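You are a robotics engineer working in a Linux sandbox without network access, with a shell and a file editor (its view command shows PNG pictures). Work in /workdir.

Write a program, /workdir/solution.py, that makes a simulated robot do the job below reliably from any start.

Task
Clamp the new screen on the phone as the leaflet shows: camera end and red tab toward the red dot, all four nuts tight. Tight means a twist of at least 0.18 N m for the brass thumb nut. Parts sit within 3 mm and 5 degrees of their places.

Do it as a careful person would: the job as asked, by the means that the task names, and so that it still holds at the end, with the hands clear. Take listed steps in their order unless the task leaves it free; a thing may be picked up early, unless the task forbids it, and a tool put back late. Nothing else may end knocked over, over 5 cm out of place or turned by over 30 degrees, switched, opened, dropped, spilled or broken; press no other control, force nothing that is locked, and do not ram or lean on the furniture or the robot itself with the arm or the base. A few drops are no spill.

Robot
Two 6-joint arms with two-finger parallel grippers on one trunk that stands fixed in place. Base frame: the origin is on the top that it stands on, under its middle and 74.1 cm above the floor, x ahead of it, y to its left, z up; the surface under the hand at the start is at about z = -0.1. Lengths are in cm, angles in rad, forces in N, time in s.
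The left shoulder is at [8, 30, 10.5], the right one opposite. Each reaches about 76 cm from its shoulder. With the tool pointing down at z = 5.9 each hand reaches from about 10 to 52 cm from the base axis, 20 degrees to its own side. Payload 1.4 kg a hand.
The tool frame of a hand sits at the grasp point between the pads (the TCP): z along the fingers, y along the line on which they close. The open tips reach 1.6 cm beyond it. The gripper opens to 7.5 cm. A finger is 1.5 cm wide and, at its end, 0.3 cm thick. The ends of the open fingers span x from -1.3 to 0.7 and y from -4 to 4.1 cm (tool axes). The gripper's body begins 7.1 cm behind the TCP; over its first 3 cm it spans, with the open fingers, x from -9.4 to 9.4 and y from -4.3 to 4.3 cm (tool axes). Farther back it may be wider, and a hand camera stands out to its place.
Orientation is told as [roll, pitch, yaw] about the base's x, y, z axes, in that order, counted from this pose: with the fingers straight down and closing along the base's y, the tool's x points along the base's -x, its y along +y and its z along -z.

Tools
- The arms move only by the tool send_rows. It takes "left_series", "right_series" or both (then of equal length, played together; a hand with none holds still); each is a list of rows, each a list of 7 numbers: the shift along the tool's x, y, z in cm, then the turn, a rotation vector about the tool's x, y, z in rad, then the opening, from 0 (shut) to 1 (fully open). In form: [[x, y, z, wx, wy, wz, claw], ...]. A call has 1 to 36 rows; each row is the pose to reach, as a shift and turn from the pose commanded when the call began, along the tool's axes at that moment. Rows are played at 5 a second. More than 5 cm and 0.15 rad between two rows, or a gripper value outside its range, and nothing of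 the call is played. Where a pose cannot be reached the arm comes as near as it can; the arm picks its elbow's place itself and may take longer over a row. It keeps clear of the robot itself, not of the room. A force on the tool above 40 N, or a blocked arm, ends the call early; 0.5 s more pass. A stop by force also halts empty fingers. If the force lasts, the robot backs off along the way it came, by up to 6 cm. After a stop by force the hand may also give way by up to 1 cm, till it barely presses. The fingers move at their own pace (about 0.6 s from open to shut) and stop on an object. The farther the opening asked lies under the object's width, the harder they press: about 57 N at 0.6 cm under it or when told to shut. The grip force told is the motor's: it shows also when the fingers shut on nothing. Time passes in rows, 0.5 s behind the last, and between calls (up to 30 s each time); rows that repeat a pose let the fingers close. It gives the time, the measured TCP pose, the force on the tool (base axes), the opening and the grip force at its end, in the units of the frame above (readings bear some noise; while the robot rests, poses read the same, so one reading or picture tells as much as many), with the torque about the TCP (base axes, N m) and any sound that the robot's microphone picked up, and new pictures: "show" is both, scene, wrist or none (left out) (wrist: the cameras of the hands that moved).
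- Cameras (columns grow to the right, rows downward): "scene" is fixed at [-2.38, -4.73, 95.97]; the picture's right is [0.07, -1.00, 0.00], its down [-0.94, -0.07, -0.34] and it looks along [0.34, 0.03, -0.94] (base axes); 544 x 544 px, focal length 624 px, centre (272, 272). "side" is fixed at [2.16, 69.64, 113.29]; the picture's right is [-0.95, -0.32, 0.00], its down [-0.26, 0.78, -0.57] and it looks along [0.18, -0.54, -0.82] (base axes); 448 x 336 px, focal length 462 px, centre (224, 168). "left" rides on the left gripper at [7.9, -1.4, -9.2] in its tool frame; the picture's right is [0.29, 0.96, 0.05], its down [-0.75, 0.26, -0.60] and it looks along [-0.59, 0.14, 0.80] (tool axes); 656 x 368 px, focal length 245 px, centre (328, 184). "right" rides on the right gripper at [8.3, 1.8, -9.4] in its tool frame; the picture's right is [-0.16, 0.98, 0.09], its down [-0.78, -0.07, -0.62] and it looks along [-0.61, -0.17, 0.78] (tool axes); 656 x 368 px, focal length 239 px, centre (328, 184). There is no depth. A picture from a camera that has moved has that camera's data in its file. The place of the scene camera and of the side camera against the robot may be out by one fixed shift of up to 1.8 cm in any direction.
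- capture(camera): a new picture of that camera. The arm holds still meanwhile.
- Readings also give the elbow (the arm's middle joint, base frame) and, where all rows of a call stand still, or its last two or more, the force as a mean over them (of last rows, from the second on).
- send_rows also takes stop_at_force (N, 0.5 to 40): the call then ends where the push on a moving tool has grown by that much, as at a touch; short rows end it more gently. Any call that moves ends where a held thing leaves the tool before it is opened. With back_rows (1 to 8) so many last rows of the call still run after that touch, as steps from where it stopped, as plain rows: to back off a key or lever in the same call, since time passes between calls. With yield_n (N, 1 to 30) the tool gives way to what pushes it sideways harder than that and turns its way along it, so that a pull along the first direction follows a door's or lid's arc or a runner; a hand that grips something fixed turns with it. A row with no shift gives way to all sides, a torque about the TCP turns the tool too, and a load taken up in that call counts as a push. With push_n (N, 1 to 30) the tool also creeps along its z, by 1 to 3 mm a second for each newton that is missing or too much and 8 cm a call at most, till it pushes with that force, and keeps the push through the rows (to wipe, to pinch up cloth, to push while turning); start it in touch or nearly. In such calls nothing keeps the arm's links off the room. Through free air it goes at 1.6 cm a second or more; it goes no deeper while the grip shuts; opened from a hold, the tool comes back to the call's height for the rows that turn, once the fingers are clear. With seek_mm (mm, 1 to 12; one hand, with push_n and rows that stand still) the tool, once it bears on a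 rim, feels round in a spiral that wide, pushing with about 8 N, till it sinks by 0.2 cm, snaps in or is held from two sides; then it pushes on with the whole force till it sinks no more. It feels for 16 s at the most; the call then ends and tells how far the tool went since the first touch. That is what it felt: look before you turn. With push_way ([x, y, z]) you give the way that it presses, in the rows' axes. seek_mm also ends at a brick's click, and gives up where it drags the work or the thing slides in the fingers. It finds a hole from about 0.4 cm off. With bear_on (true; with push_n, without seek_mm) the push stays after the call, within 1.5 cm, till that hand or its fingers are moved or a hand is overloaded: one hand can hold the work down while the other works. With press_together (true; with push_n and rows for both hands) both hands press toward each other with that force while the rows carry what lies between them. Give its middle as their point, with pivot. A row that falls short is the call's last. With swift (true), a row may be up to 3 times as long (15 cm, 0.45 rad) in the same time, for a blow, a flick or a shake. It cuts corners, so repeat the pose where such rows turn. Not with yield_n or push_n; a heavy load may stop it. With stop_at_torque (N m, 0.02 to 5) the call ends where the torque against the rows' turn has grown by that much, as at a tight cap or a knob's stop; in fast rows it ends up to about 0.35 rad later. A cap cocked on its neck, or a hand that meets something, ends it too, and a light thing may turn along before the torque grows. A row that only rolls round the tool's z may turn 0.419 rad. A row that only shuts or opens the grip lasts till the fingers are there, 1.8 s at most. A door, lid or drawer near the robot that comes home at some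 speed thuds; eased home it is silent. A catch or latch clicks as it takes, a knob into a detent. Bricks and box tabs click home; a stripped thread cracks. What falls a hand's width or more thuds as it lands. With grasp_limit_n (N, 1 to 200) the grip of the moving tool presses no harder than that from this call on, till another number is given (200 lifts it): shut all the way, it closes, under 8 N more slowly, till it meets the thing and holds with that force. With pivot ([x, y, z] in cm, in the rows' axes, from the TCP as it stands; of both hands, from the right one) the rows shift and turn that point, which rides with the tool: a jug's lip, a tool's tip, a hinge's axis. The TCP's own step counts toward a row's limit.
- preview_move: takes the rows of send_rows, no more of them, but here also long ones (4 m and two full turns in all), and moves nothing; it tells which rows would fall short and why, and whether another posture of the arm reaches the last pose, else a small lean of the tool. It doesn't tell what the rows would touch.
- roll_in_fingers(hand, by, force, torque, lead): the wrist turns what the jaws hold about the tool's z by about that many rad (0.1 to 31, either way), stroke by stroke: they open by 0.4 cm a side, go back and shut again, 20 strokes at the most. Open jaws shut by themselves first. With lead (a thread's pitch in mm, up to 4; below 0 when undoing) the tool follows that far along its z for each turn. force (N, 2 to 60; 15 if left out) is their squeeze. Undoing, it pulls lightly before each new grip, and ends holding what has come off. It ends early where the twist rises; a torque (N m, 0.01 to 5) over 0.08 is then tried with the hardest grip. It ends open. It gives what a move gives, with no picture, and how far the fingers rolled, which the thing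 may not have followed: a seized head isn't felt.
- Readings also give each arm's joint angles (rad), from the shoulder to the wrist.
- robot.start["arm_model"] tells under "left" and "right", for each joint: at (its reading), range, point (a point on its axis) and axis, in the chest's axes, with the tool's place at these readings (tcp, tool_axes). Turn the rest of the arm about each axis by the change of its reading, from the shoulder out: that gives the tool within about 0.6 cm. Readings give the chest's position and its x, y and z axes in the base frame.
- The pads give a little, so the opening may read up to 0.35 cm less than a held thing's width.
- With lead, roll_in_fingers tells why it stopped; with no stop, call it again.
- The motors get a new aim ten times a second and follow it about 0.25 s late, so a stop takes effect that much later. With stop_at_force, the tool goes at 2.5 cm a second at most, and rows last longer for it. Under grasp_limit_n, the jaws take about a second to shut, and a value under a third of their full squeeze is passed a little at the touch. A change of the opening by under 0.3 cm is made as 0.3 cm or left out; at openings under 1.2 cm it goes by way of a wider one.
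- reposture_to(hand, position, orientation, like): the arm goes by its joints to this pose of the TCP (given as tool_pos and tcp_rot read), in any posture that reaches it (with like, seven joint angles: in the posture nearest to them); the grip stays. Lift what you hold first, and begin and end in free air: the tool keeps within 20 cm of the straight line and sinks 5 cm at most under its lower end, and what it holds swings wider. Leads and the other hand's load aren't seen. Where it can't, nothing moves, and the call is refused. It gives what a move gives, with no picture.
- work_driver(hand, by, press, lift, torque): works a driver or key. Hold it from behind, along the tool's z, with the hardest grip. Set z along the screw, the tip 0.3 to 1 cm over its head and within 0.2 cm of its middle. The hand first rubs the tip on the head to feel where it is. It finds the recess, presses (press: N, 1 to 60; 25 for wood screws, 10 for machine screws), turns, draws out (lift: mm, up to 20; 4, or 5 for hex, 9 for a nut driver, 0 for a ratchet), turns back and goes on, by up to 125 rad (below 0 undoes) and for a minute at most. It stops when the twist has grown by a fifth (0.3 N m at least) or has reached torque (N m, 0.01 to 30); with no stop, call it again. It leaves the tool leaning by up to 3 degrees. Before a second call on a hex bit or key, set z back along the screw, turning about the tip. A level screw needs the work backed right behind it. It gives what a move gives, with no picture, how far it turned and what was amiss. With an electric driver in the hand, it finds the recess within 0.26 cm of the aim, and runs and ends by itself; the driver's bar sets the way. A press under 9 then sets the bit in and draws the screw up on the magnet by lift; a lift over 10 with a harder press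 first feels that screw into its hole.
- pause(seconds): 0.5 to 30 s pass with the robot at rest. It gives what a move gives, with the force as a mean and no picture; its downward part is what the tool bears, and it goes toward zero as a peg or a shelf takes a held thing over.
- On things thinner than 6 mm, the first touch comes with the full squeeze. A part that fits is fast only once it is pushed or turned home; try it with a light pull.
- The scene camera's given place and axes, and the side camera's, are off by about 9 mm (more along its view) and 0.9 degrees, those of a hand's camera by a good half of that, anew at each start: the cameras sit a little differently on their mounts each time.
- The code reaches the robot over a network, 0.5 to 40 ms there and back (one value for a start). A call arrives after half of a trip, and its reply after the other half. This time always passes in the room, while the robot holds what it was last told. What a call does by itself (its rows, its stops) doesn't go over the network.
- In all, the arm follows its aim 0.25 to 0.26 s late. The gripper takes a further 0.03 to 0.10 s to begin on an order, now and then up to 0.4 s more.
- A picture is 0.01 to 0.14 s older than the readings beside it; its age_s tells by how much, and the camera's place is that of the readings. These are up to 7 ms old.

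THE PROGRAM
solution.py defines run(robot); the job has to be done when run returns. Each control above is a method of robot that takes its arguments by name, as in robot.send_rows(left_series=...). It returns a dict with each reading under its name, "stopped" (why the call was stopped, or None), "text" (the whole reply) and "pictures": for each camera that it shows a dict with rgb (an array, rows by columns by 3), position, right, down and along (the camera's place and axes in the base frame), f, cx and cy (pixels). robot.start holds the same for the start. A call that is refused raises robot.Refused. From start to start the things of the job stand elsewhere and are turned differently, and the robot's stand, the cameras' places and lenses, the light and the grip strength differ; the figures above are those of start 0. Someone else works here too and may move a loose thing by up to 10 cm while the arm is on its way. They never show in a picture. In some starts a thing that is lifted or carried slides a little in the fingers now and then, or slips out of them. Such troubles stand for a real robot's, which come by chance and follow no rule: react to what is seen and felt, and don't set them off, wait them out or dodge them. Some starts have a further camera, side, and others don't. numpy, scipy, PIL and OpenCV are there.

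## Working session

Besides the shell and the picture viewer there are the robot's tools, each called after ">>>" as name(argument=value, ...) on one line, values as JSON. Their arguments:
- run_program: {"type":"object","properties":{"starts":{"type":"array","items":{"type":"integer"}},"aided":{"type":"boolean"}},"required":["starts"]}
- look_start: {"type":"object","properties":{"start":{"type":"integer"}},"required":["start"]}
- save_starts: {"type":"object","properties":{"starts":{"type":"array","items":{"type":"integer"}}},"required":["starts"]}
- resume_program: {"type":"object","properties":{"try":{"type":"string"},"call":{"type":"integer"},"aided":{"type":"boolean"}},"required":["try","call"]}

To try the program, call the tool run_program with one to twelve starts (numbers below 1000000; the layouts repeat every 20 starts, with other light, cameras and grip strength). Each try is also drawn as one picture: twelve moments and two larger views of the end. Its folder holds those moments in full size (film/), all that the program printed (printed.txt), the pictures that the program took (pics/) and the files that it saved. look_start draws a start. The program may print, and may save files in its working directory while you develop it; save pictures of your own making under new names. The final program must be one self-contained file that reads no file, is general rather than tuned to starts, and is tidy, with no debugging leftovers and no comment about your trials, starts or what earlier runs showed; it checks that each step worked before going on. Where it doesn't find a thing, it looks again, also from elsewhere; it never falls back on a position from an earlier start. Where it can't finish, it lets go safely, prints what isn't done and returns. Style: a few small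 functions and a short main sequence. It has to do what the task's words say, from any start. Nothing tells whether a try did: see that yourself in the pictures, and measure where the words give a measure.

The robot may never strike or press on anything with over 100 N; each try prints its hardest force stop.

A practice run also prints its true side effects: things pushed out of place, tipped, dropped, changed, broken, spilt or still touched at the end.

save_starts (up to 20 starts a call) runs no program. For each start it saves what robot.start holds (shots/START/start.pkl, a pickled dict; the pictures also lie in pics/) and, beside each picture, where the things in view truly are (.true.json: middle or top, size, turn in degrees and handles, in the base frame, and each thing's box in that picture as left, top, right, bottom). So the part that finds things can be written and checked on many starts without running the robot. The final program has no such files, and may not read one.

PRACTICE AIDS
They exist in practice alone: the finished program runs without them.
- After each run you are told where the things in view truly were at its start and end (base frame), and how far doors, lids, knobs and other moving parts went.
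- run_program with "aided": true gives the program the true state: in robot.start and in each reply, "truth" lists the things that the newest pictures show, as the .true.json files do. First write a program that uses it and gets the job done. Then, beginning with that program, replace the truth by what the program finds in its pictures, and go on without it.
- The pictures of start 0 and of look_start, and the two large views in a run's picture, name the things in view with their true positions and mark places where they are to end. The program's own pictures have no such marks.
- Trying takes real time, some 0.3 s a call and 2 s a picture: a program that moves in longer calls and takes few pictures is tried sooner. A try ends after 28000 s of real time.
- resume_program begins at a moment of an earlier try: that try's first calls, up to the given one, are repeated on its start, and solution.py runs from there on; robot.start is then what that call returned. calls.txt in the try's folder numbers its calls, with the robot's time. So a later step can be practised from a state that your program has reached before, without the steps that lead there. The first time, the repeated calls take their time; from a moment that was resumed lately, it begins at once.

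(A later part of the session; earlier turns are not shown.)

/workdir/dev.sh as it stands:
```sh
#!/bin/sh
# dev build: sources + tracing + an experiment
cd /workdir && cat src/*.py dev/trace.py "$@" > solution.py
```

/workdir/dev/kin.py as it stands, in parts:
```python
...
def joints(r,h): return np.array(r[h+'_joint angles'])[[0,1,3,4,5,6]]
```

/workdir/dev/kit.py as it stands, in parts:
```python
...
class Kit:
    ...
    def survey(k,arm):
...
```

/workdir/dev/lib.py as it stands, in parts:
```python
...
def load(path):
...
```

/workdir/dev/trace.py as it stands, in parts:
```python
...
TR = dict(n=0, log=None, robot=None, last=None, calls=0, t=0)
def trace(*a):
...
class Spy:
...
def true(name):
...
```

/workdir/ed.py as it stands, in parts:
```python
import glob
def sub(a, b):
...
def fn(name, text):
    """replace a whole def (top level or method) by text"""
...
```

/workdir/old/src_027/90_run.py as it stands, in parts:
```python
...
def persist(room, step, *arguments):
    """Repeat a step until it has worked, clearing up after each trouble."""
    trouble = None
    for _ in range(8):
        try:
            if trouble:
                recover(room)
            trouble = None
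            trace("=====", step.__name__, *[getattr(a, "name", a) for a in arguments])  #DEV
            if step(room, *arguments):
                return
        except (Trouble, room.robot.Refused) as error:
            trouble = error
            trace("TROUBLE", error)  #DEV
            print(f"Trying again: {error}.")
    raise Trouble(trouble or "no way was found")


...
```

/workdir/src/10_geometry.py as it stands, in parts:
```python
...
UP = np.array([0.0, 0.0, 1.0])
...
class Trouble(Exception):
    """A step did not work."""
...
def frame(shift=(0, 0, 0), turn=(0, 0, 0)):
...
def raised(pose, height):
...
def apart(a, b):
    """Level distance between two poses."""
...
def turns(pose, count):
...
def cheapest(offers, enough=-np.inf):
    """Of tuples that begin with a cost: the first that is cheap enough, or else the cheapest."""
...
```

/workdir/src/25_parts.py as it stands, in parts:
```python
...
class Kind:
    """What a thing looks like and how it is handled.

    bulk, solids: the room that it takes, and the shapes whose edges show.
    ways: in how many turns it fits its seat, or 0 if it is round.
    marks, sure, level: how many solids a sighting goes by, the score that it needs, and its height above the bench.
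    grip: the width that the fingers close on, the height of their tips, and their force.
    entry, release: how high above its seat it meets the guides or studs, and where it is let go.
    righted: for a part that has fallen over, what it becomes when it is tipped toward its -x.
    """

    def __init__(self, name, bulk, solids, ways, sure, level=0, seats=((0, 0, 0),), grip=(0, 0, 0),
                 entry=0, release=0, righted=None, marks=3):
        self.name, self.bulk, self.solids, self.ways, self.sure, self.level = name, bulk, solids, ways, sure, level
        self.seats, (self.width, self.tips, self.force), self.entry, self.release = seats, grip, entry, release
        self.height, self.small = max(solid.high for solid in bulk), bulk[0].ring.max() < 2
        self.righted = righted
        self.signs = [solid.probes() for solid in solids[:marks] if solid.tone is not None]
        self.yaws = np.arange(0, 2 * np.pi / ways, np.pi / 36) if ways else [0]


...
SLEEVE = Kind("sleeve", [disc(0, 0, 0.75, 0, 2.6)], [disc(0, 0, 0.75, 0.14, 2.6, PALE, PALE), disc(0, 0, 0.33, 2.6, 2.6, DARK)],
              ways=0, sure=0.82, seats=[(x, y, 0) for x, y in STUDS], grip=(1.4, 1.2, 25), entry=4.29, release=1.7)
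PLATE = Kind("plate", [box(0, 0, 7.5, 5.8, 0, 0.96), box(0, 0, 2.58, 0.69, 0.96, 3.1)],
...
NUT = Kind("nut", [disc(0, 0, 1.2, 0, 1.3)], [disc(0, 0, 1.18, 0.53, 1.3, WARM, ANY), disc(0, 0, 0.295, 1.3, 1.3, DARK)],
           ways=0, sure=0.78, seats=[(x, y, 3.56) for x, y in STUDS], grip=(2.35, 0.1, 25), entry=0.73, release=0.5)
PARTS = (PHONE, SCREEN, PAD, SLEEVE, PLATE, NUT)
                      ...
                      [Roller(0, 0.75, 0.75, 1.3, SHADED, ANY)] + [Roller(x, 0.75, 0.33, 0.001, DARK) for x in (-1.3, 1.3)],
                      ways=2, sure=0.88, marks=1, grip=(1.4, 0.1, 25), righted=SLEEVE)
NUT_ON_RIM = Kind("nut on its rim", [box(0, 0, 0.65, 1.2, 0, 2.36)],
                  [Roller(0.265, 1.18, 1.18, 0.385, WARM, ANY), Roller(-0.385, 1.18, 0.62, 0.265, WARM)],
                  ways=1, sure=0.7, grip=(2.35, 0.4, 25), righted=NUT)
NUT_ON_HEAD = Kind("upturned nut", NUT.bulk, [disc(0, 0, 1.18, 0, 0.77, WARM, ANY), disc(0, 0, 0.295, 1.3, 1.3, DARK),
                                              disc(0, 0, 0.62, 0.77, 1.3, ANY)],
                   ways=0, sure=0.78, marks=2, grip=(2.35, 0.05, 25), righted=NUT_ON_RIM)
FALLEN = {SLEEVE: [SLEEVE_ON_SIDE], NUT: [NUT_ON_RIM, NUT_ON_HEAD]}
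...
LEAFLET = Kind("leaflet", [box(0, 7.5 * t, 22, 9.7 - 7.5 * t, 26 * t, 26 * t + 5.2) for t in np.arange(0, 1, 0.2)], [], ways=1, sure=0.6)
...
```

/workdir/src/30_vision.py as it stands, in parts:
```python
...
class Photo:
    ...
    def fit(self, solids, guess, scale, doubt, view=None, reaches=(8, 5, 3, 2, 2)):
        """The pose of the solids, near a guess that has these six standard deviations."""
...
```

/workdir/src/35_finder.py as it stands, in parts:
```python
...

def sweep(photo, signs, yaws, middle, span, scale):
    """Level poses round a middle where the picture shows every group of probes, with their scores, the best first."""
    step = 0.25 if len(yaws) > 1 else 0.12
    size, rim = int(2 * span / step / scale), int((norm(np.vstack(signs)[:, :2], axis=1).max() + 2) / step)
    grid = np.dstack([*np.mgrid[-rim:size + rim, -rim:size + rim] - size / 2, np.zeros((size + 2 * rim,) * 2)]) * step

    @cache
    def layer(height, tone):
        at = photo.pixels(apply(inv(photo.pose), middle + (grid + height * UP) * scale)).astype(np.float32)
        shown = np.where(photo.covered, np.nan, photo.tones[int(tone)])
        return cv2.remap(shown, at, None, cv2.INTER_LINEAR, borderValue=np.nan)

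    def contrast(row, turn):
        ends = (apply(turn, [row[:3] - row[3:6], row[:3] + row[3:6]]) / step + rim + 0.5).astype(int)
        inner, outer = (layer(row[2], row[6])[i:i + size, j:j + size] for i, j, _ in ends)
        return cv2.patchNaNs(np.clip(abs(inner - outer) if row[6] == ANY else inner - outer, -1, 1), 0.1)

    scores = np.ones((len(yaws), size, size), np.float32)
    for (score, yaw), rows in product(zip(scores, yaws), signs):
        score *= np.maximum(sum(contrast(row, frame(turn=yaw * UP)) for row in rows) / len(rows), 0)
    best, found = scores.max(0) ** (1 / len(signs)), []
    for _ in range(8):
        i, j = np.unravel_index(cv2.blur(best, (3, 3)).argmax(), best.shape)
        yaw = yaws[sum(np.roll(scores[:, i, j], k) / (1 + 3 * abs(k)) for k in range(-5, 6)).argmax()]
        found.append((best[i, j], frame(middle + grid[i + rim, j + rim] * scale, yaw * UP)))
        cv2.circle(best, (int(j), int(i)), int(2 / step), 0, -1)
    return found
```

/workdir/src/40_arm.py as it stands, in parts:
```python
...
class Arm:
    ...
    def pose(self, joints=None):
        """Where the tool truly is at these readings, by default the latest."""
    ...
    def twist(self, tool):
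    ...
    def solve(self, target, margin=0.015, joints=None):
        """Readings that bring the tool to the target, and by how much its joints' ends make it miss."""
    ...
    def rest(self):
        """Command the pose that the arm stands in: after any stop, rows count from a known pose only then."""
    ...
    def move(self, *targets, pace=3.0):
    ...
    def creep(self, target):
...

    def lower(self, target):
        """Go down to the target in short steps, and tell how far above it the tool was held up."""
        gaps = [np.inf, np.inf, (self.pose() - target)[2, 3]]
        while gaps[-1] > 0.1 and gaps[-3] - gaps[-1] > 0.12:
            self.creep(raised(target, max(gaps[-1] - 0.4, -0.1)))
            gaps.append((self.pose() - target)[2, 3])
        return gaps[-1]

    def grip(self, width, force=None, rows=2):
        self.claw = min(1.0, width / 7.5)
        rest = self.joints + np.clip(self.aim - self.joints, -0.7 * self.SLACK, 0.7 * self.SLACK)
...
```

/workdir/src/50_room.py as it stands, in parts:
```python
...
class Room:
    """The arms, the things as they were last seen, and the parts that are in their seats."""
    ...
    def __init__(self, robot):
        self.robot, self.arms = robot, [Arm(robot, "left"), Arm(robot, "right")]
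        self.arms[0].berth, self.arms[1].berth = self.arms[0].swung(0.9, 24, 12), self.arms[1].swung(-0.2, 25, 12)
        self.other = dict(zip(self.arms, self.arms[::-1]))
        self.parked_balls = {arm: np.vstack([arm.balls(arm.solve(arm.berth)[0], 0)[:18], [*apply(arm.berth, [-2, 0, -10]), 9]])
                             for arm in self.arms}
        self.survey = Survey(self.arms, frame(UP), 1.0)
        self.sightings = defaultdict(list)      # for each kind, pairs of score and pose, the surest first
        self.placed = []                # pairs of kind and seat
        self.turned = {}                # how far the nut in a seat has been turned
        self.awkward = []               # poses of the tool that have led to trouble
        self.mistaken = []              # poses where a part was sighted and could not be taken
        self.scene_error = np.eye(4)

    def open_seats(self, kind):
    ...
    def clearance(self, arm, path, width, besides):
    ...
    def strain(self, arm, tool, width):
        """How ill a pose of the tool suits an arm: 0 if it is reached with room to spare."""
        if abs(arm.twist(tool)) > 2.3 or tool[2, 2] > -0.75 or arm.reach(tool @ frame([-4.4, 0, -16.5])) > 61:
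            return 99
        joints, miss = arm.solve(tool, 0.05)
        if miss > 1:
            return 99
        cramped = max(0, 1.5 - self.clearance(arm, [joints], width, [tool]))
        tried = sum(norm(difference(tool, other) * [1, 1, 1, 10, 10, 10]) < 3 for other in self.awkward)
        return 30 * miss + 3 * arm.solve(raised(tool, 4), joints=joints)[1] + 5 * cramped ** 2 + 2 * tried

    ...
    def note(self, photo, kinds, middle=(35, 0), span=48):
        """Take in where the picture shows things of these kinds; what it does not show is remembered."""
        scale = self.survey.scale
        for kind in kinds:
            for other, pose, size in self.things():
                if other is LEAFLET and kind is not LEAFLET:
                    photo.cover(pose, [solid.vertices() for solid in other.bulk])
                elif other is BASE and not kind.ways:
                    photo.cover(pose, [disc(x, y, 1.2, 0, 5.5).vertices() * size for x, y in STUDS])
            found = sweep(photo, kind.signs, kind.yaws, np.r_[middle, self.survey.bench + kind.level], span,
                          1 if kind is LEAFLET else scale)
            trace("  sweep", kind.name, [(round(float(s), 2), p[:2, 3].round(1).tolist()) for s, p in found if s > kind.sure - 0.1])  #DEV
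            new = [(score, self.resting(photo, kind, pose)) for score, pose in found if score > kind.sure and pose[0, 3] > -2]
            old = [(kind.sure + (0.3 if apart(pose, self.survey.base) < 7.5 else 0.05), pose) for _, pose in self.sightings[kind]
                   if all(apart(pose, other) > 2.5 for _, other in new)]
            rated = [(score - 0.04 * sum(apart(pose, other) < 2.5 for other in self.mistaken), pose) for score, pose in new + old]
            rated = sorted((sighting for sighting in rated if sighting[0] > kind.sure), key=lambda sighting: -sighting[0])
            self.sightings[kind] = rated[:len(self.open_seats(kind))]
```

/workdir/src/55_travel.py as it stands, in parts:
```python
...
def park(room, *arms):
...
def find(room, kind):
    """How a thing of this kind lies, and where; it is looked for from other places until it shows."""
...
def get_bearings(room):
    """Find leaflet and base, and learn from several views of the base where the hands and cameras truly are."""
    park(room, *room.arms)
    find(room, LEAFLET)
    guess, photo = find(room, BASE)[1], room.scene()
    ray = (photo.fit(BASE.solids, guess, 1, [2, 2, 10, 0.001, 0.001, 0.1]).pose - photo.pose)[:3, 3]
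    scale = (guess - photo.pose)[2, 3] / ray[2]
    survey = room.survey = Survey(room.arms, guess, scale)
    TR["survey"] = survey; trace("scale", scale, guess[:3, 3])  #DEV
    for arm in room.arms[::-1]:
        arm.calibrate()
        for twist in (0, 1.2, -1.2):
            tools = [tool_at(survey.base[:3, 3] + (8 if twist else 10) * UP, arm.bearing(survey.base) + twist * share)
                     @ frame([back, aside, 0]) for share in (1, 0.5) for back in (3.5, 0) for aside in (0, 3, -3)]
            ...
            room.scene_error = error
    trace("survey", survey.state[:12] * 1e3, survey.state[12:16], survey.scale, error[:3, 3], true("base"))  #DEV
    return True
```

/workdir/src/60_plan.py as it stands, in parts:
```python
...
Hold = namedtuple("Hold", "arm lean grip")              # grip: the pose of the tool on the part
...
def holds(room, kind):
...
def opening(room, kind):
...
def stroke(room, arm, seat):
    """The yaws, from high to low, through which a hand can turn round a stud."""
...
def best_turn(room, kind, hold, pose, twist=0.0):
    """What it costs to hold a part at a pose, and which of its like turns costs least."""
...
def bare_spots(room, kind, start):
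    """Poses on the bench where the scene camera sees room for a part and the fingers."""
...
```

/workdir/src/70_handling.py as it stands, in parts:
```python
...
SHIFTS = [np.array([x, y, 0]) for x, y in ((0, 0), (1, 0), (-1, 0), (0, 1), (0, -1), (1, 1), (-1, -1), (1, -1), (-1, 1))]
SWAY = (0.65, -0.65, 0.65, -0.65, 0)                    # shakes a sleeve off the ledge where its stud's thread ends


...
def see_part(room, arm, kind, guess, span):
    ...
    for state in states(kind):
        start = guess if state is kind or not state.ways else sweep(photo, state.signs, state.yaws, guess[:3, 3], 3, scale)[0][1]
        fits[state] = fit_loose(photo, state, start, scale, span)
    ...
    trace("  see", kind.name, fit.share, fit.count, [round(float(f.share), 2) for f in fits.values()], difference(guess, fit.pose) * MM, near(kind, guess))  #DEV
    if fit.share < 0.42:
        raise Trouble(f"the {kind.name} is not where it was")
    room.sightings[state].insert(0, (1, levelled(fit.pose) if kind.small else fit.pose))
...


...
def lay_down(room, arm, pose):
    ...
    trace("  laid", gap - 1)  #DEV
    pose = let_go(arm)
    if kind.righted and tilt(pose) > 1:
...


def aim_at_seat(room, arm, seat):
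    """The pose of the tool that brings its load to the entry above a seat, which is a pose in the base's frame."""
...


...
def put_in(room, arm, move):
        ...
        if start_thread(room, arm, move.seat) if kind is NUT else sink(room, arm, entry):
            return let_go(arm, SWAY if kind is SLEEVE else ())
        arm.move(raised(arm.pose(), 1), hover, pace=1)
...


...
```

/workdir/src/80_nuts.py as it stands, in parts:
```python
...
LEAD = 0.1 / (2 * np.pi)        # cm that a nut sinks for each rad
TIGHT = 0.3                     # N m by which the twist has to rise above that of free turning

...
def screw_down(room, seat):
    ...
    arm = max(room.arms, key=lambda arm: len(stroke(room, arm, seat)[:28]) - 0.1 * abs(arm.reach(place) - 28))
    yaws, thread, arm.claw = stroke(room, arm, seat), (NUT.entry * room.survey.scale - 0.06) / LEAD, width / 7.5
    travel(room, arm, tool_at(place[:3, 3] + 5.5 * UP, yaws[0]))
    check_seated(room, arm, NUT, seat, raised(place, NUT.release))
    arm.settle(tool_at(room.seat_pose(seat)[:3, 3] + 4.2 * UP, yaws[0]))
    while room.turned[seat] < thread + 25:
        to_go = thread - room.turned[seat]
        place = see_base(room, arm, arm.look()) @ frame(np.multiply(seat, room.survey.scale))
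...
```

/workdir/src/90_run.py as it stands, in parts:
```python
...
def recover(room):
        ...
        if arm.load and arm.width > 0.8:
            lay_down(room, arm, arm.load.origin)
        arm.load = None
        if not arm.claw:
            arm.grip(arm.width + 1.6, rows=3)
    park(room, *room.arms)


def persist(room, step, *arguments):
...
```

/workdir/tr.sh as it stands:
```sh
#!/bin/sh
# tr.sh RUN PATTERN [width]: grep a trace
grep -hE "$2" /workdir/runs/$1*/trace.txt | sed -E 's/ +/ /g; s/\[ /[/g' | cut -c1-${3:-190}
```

```bash
cd /workdir && rm -rf old/src_029 && cp -r src old/src_029 && python3 - <<'E'
from ed import *
fn('lower','''
    def lower(self, target):
        """Go down to the target in short steps, and tell how far above it the tool was held up."""
        gaps, bears = [np.inf] * 4 + [(self.pose() - target)[2, 3]], False
        while gaps[-1] > 0.1 and gaps[-3 if bears else -5] - gaps[-1] > 0.12:
            self.creep(raised(target, max(gaps[-1] - 0.4, -0.1)))
            gaps.append((self.pose() - target)[2, 3])
            bears = self.reply[self.side + "_ft_force"][2] > 4
        return gaps[-1]
''')
sub("""        cramped = max(0, 1.5 - self.clearance(arm, [joints], width, [tool]))
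""","""        cramped, stretched = max(0, 1.5 - self.clearance(arm, [joints], width, [tool])), max(0, 0.85 - joints[2])
""")
sub("+ 5 * cramped ** 2 + 2 * tried","+ 5 * cramped ** 2 + 80 * stretched ** 2 + 2 * tried")
sub("SWAY = (0.65, -0.65, 0.65, -0.65, 0)                    # shakes a sleeve off the ledge where its stud's thread ends\n","")
fn('let_go','''
def let_go(arm):
    """Open the fingers a little and draw them up. Tell where the part was."""
    tool, load, arm.load = arm.pose(), arm.load, None
    arm.grip(arm.width + (1.6 if load.kind is NUT else 1), rows=3)
    arm.move(raised(arm.pose(), 4), pace=1)
    return tool @ load.pose
''')
sub("let_go(arm, SWAY if kind is SLEEVE else ())","let_go(arm)")
fn('sink','''
def shake_down(arm):
    """Sway the open fingers against a sleeve that hangs where its stud's thread ends, until they close on nothing."""
    tool, width = arm.pose(), arm.width
    for turn in (0, 0.4, -0.4, 0.2, -0.2, 0):
        arm.grip(width + 0.8, rows=3)
        for aside in (0.85, -0.85, 0.85, -0.2):
            arm.creep(tool @ frame(turn=turn * UP) @ frame([0, aside, 0]))
        arm.grip(0.9, rows=4)
        trace("  SHAKE", arm.width)  #DEV
        if arm.width < 1.1:
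            break


def sink(room, arm, entry):
    """Lower the load from the entry. Tell whether it went in."""
    depth = arm.load.kind.entry * room.survey.scale - arm.load.kind.release
    target = raised(entry, -depth)
    target[:2, 3] = arm.pose()[:2, 3]
    gap = arm.lower(target)
    trace("  sink", gap, depth)  #DEV
    if arm.load.kind is SLEEVE and 0.25 < gap < depth - 0.8:
        shake_down(arm)
    return gap < max(0.6, depth - 0.8)
''')
sub('''def aim_at_seat(''','''def put_aside(room, arm):
    """Lay the load back where it lay, or on a bare spot if that was on top of another thing."""
    kind, held, spot = arm.load
    if room.gaps(np.array([[*spot[:2, 3], -9]]))[0] < 0:
        spots = sorted(bare_spots(room, kind, spot), key=lambda other: apart(other, spot)) + [spot]
        spot = cheapest((best_turn(room, kind, Hold(arm, 0, inv(held)), other) for other in spots), 2)[1]
    lay_down(room, arm, spot)


def aim_at_seat(''')
sub("            lay_down(room, arm, arm.load.origin)\n","            put_aside(room, arm)\n")
sub("TIGHT = 0.3 ","THREAD = 37                     # rad through which it turns freely, at the least\nTIGHT = 0.3 ")
sub("    yaws, thread, arm.claw = stroke(room, arm, seat), (NUT.entry * room.survey.scale - 0.06) / LEAD, width / 7.5\n","    yaws, arm.claw = stroke(room, arm, seat), width / 7.5\n")
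sub("room.turned[seat] < thread + 25","room.turned[seat] < THREAD + 35")
sub("to_go = thread - room","to_go = THREAD - room")
# match thresholds
sub("    if fit.share < 0.42:\n","    if fit.share < state.match:\n")
sub("entry=0, release=0, righted=None, marks=3):","entry=0, release=0, righted=None, marks=3, match=0.42):")
sub("        self.righted = righted\n","        self.righted, self.match = righted, match\n")
sub("    grip: the width","    match: the share of its edges that a close view has to show.\n    grip: the width")
sub("ways=0, sure=0.82, seats","ways=0, sure=0.82, match=0.62, seats")
sub("ways=0, sure=0.78, seats","ways=0, sure=0.78, match=0.55, seats")
sub("ways=2, sure=0.88, marks=1,","ways=2, sure=0.88, marks=1, match=0.48,")
sub("ways=1, sure=0.7, grip=(2.35","ways=1, sure=0.7, match=0.48, grip=(2.35")
sub("sure=0.78, marks=2,","sure=0.78, marks=2, match=0.48,")
E
./tr.sh 029_start58 'PLAN|TROUBLE|laid|see |held|bench|sweep (nut on|upt)' 170 | awk -F'[][ ]' '$2>=338 && $2<=520' | cut -c1-175
```

```text
[338 435s] mv r [35.2 -12.58 10.47] lag [0 0 0 0 0 0] F [0.3, -0.5, -0.1] w 0.0 0.0 [('stopped', 'stopped in row 6 (right hand): the held thing left the tool; the command
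[338 435s] TROUBLE the right arm was stopped (stopped in row 6 (right hand): the held thing left the tool; the commanded pose is now the measured one)
[345 444s] PLAN nut 1.355 left 0 ([19.6, -9.3], 42, 0.1) ([36.7, 5.9], 39, 1.8) (5.029, 4.623, 3.56)
[347 451s] see nut 0.851 64 [0.85, 0.43, 0.44] [3.84 2.74 6.42 -0.58 -2.09 0. ] []
[349 453s] see nut 0.916 67 [0.92, 0.32, 0.49] [-0.68 -1.44 0.47 -1.87 1.84 0. ] []
[355 460s] bench -0.339 0.35
[361 464s] held 0.652 33 [-0.47 0.15 -0. -0.06 -0.1 0. ] 2.339 []
[363 470s] held 0.743 39 [0.72 -0.21 0. -0.07 0.07 -0. ] 2.28 []
[365 471s] held 0.569 31 [-0.69 -0.43 -0. 0.17 -0.5 0. ] 2.3 []
[382 493s] PLAN nut 1.915 right 0 ([47.2, -16.2], 43, 0.1) ([27.3, 5.4], 41, 1.2) (5.029, -4.623, 3.56)
[386 507s] see nut 0.877 63 [0.88, 0.43, 0.45] [4.25 0.07 -1.16 0.23 4.67 0. ] []
[388 509s] see nut 0.929 67 [0.93, 0.34, 0.48] [0.25 -0.96 -0.55 3.05 4.92 0. ] []
[394 515s] bench -0.076 -0.247
[400 520s] held 0.91 41 [0.13 0.05 0. 0.04 0.23 -0. ] 2.279 []
[402 525s] held 0.91 41 [0.02 0.03 0. 0. 0.36 0. ] 2.279 []
[404 526s] held 0.88 40 [-0.42 0.07 -0. 0.01 0.43 -0. ] 2.299 []
[415 545s] PLAN nut 7.133 right 0 ([39.7, -16.4], 36, 0.0) ([37.0, -6.0], 39, 0.1) None
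[417 548s] see nut 0.721 81 [0.88, 0.54, 0.72] [3.52 -1.05 0.23 -1.99 -9.05 0. ] []
[417 548s] TROUBLE the nut lies on another face
[420 551s] PLAN upturned nut 9.369 right -0.65 ([40.1, -16.4], 37, -1.5) ([31.5, -8.5], 33, 0.1) None
[422 556s] see upturned nut 0.902 88 [0.82, 0.33, 0.9] [0.83 -0.77 -1.37 1.41 5.24 0. ] []
[424 558s] see upturned nut 0.902 94 [0.88, 0.36, 0.9] [-0.49 0.82 -0.85 -2.96 4.53 -0. ] []
[430 565s] bench -0.007 -0.205
[438 572s] held 0.776 64 [-0.93 0.19 -0. -0. -0.04 0. ] 2.23 [([40.0, -16.4, 3.1], 89.0, 179)]
[443 582s] laid 0.125
[448 589s] PLAN nut on its rim 14.759 left 0.68 ([31.5, -8.6], 46, -1.3) ([18.2, -21.9], 53, 2.1) None
[451 601s] see nut on its rim 0.935 68 [0.93, 0.37, 0.55] [-16.82 0.77 4.89 -1.96 0.49 -0. ] [([30.0, -10.3, 0.6], 66.0, 0)]
[451 601s] TROUBLE the nut on its rim lies on another face
[454 611s] PLAN nut 1.087 left 0 ([17.7, -0.7], 33, 0.0) ([26.8, 15.6], 25, 1.8) (-5.029, -4.623, 3.56)
[456 618s] see nut 0.838 62 [0.84, 0.47, 0.3] [2.85 -1.59 5.19 -1.48 -4.4 -0. ] [([17.8, -1.1, 0.6], 98.0, 0)]
[458 619s] see nut 0.944 68 [0.94, 0.38, 0.52] [-0.09 0.46 -0.04 0.59 3.82 0. ] [([17.8, -1.1, 0.6], 98.0, 0)]
[464 626s] bench -0.236 0.279
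[472 633s] held 0.557 34 [0.02 0.44 0. -0.06 -0.29 -0. ] 2.338 [([17.6, -1.0, 2.9], 97.0, 2)]
[474 638s] held 0.888 41 [0.28 -0.3 0. 0.03 -0.72 -0. ] 2.338 [([26.5, 15.3, 8.2], -127.0, 1)]
[476 640s] held 0.891 41 [-0.01 0.02 0. -0.07 -0.78 -0. ] 2.337 [([26.8, 15.1, 7.3], -127.0, 4)]
[487 657s] PLAN nut 2.18 left 0 ([29.7, -10.0], 46, 1.0) ([36.1, 16.1], 33, 1.8) (-5.029, 4.623, 3.56)
[489 663s] see nut 0.887 65 [0.89, 0.46, 0.32] [2. -1.76 4.64 -1.35 -1.28 0. ] [([30.0, -10.3, 0.6], 66.0, 0)]
[491 665s] see nut 0.908 66 [0.91, 0.43, 0.49] [-0.71 0.08 0.47 -0.73 2.27 0. ] [([30.0, -10.3, 0.6], 66.0, 0)]
[495 670s] bench -0.267 0.244
[501 675s] held 0.662 36 [0.44 0.35 0. -0.13 -0.02 0. ] 2.277 [([30.0, -10.4, 3.8], 68.0, 1)]
[503 679s] held 0.814 37 [0.28 -0.14 0. 0.07 -0.69 0. ] 2.277 [([36.1, 15.7, 8.2], 146.0, 1)]
[505 680s] held 0.875 40 [0.02 -0.01 0. 0. -0.79 0. ] 2.277 [([36.3, 15.7, 6.8], 146.0, 2)]
```

```bash
cd /workdir && python3 - <<'E'
from ed import *
sub("""            found = sweep(photo, kind.signs, kind.yaws, np.r_[middle, self.survey.bench + kind.level], span,
                          1 if kind is LEAFLET else scale)
""","""            search = kind, np.r_[middle, self.survey.bench + kind.level], span, 1 if kind is LEAFLET else scale
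            found, doubtful = sweep(photo, *search), self.mistaken
            if kind.righted:            # what has lain there all along is hardly a fallen part
                doubtful = doubtful + 2 * [pose for score, pose in sweep(self.untouched, *search) if score > kind.sure - 0.06]
""")
sub("for other in self.mistaken), pose)","for other in doubtful), pose)")
sub("        self.scene_error = np.eye(4)\n","        self.scene_error, self.untouched = np.eye(4), None\n")
sub("def sweep(photo, signs, yaws, middle, span, scale):","def sweep(photo, kind, middle, span, scale):")
sub("    step = 0.25 if len(yaws) > 1 else 0.12\n","    signs, yaws, step = kind.signs, kind.yaws, 0.25 if kind.ways else 0.12\n")
sub("    for _ in range(8):\n        i, j","    for _ in range(16):\n        i, j")
sub("sweep(photo, state.signs, state.yaws, guess","sweep(photo, state, guess")
sub("""    park(room, *room.arms)
    find(room, LEAFLET)
""","""    room.scene_error = np.eye(4)
    park(room, *room.arms)
    find(room, LEAFLET)
""")
sub("""true("base"))  #DEV
""","""true("base"))  #DEV
    room.untouched, photo.pose = photo, room.scene_error @ photo.pose
""")
E
cat src/90_run.py | tail -20
```

```text
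            trace("TROUBLE", error)  #DEV
            print(f"Trying again: {error}.")
    raise Trouble(trouble or "no way was found")


def run(robot):
    robot = Spy(robot)  #DEV
    room = Room(robot)
    try:
        persist(room, get_bearings)
        for kind in PARTS:
            for _ in kind.seats:
                persist(room, bring, kind)
        for seat in 2 * NUT.seats:
            if TR.get("skip"): break  #DEV
            persist(room, screw_down, seat)
        print("The screen is clamped and all four nuts are tight.")
    except Trouble as trouble:
        print(f"Not done: {trouble}.")
    recover(room)
```

```bash
cd /workdir && cat > src/90_run.py <<'E'
# ---------------------------------------------------------------- the job

def clear_hands(room):
    """Put down what is held and take both hands out of the way."""
    if any(arm.adrift for arm in room.arms):
        for arm in room.arms:
            arm.rest()
    for arm in room.arms:
        if arm.load and arm.width > 0.8:
            put_aside(room, arm)
        arm.load = None
        if not arm.claw:
            arm.grip(arm.width + 1.6, rows=3)
    park(room, *room.arms)
    return True


def persist(room, step, *arguments, tries=14):
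    """Repeat a step until it tells that it is complete, clearing up after each trouble."""
    trouble = None
    for _ in range(tries):
        try:
            if trouble:
                print(f"Trying again, as {trouble}.")
                clear_hands(room)
            trouble = None
            trace("=====", step.__name__, *[getattr(a, "name", a) for a in arguments])  #DEV
            if step(room, *arguments):
                return
        except (Trouble, ValueError, room.robot.Refused) as error:
            trouble = error
            trace("TROUBLE", error, "" if isinstance(error, Trouble) else __import__("traceback").format_exc())  #DEV
    raise Trouble(trouble or "no way was found")


def run(robot):
    robot = Spy(robot)  #DEV
    room = Room(robot)
    steps = [("finding the base", get_bearings)]
    steps += [(f"placing the {kind.name}" + "s" * kind.small, bring, kind) for kind in PARTS for _ in kind.seats]
    steps += [("tightening the nuts", screw_down, seat) for seat in 2 * NUT.seats]
    if TR.get("skip"): steps = steps[:-8]  #DEV
    try:
        while steps:
            persist(room, *steps[0][1:])
            steps.pop(0)
        print("The screen is clamped and all four nuts are tight.")
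    except Trouble as trouble:
        print(f"Giving up, as {trouble}. Not done: {', '.join(dict.fromkeys(step[0] for step in steps))}.")
    try:
        persist(room, clear_hands, tries=3)
    except Trouble as trouble:
        print(f"Not done: clearing the hands, as {trouble}.")
E
sed -i 's/sweep(ph,\([A-Za-z_]*\)\.signs,[^,]*,/sweep(ph,\1,/g' dev/*.py; cat dev/p1.py; timeout 550 python3 dev/p1.py 0 4 6 2>&1 | cut -c1-150
```

```text
exec(open('/workdir/dev/lib.py').read())
import time
def trace(*a):
    if a[0]=='PLAN': OUT.append(f"{a[1][:2]}{a[2]:.0f}{a[3][0].upper()}{a[4] or ''} r{a[5][1]}/{a[5][2]}>{'' if a[7] else a[6][0]}r{a[6][1]}/{a[6][2]}")
def trace_photo(*a): pass
def park(room,*arms):
    for a in arms: a.joints=a.solve(a.berth)[0]
class Rob:
    def capture(s,camera): return s.start
for i in map(int,sys.argv[1:]):
    rob=Rob();rob.start=start(i);T=truth(i);room=Room(rob);sc=T['base'][0]['size'][0]/19;OUT=[];t0=time.time()
    ph=room.scene();room.note(ph,[LEAFLET,BASE]);B=raised(T['base'][0]['pose'],SLAB*sc)
    room.scene_error=frame((B-room.sightings[BASE][0][1])[:3,3]);room.survey=Survey(room.arms,B,sc);room.sightings[BASE]=[(1,B)]
    room.sightings[LEAFLET]=[(1,T['leaflet'][0]['pose'] if 'leaflet' in T else room.scene_error@room.sightings[LEAFLET][0][1])]
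    T2=truth(i+20)
    for k in PARTS: room.sightings[k]=[(1,t['pose']) for t in max(T.get(k.name,[]),T2.get(k.name,[]),key=len)]
    room.note=lambda *a:None
    for kind in PARTS:
        n=0
        while room.sightings[kind] and n<3*len(kind.seats):
            n+=1
            try: m=plan(room,kind,room.sightings[kind][0][1])
            except Trouble as e: OUT.append('FAIL');room.sightings[kind].pop(0);continue
            room.sightings[kind].pop(0)
            if m.seat: room.placed.append((kind,m.seat))
            else: room.sightings[kind].insert(0,(1,m.end))
    print(i,f'{time.time()-t0:.0f}s',[[len(stroke(room,a,s)) for a in room.arms] for s in NUT.seats],' | '.join(o for o in OUT if '[' in o or o=='FAIL' or int(re.search(r'\d+',o)[0])>5),flush=True)
0 22s [[33, 33], [33, 7], [33, 11], [33, 33]] pa10L0.4 r37/-0.8>r31/-1.4 | nu20R0.68 r58/0.9>[13.0, -3.0]r28/0.2 | nu8R r44/0.0>[40.0, -6.0]r42/-0.1
4 8s [[33, 33], [33, 4], [33, 33], [35, 2]] 
6 23s [[33, 33], [33, 12], [33, 6], [33, 33]] sc7L-0.2 r27/-0.2>r35/2.2 | sl14R0.68 r50/1.1>[34.0, -30.0]r28/-0.0 | nu6R r23/0.0>[22.0, -12.0]r24/-0.9
```

```bash
cd /workdir && sed -n '1,17p' dev/p1.py > /tmp/p3.py && cat >> /tmp/p3.py <<'E'
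    P=max((p for _,p in room.sightings[NUT]),key=lambda p:p[0,3])
    for h in holds(room,NUT):
        if h.arm.side=='right' and abs(h.lean)>.5:
            for t in turns(P,16):
                tool=t@h.grip;s=room.strain(h.arm,tool,opening(room,NUT))
                if s<99:
                    j,m=h.arm.solve(tool,.05);print(h.lean,round(h.arm.twist(tool),1),round(s,1),j,round(m,2),round(room.clearance(h.arm,[j],4,[tool]),2))
E
sed -i '/for kind in PARTS:/d;/^        n=0/d' /tmp/p3.py; python3 /tmp/p3.py 0; grep -m1 'survey \[' runs/029_start60/trace.txt | cut -c1-200;  grep -m1 'survey \[' runs/026_start0/trace.txt | cut -c1-200
```

```text
0.55 0.5 25.1 [ 0.212  0.995  0.824  0.83   1.316 -0.439] 0.0 -0.77
0.55 0.9 70.4 [ 0.182  1.311  0.187  1.291  1.14  -0.848] 0.28 -0.55
0.55 -0.7 76.3 [0.325 1.116 0.581 1.036 1.95  0.708] 0.0 -2.24
0.55 -0.3 32.8 [0.291 0.963 0.887 0.771 1.756 0.311] 0.0 -1.06
0.55 0.1 27.8 [ 0.251  0.934  0.945  0.714  1.533 -0.062] 0.0 -0.92
-0.55 -2.3 24.3 [0.045 1.068 0.841 1.022 1.057 1.984] 0.75 2.21
0.68 0.5 13.3 [ 0.191  0.852  1.136  0.543  1.25  -0.423] 0.0 -0.18
0.68 0.9 5.4 [ 0.149  1.03   0.781  0.896  1.03  -0.837] 0.0 0.46
0.68 -0.7 53.3 [0.355 0.949 0.942 0.745 2.047 0.692] 0.0 -1.81
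0.68 -0.3 23.1 [0.306 0.824 1.193 0.48  1.804 0.298] 0.0 -0.65
0.68 0.1 18.4 [ 0.248  0.796  1.247  0.419  1.523 -0.059] 0.0 -0.41
-0.65 -2.3 24.3 [0.025 1.036 0.951 0.908 0.969 1.984] 0.75 2.35
[20 36s] survey [  0.93 -13.63  27.56 -12.51  -8.03  26.96 -27.56  21.02  -2.78  39.24 -12.42  14.19] [24.54  5.18  1.13 -2.28] 0.921 [ 1.98 -0.32 -2.55] [([24.8, 5.1, 2.5], -131.0, 0)]
[20 38s] survey [  2.71 -12.25  26.43 -12.33  -8.99  25.82 -26.38  22.54  -4.64  42.31 -13.01  13.06] [24.52  5.12  1.09 -2.29] 0.923 [ 0.66  0.59 -0.17] [([24.8, 5.1, 2.5], -131.0, 0)]
```

```bash
cd /workdir && cat dev/skip.py; echo "TR.update(skip=True, cap=1400)" > dev/skip.py; ./dev.sh dev/skip.py; python3 -c "import solution"
```

```text
TR.update(skip=True, cap=1100)
```

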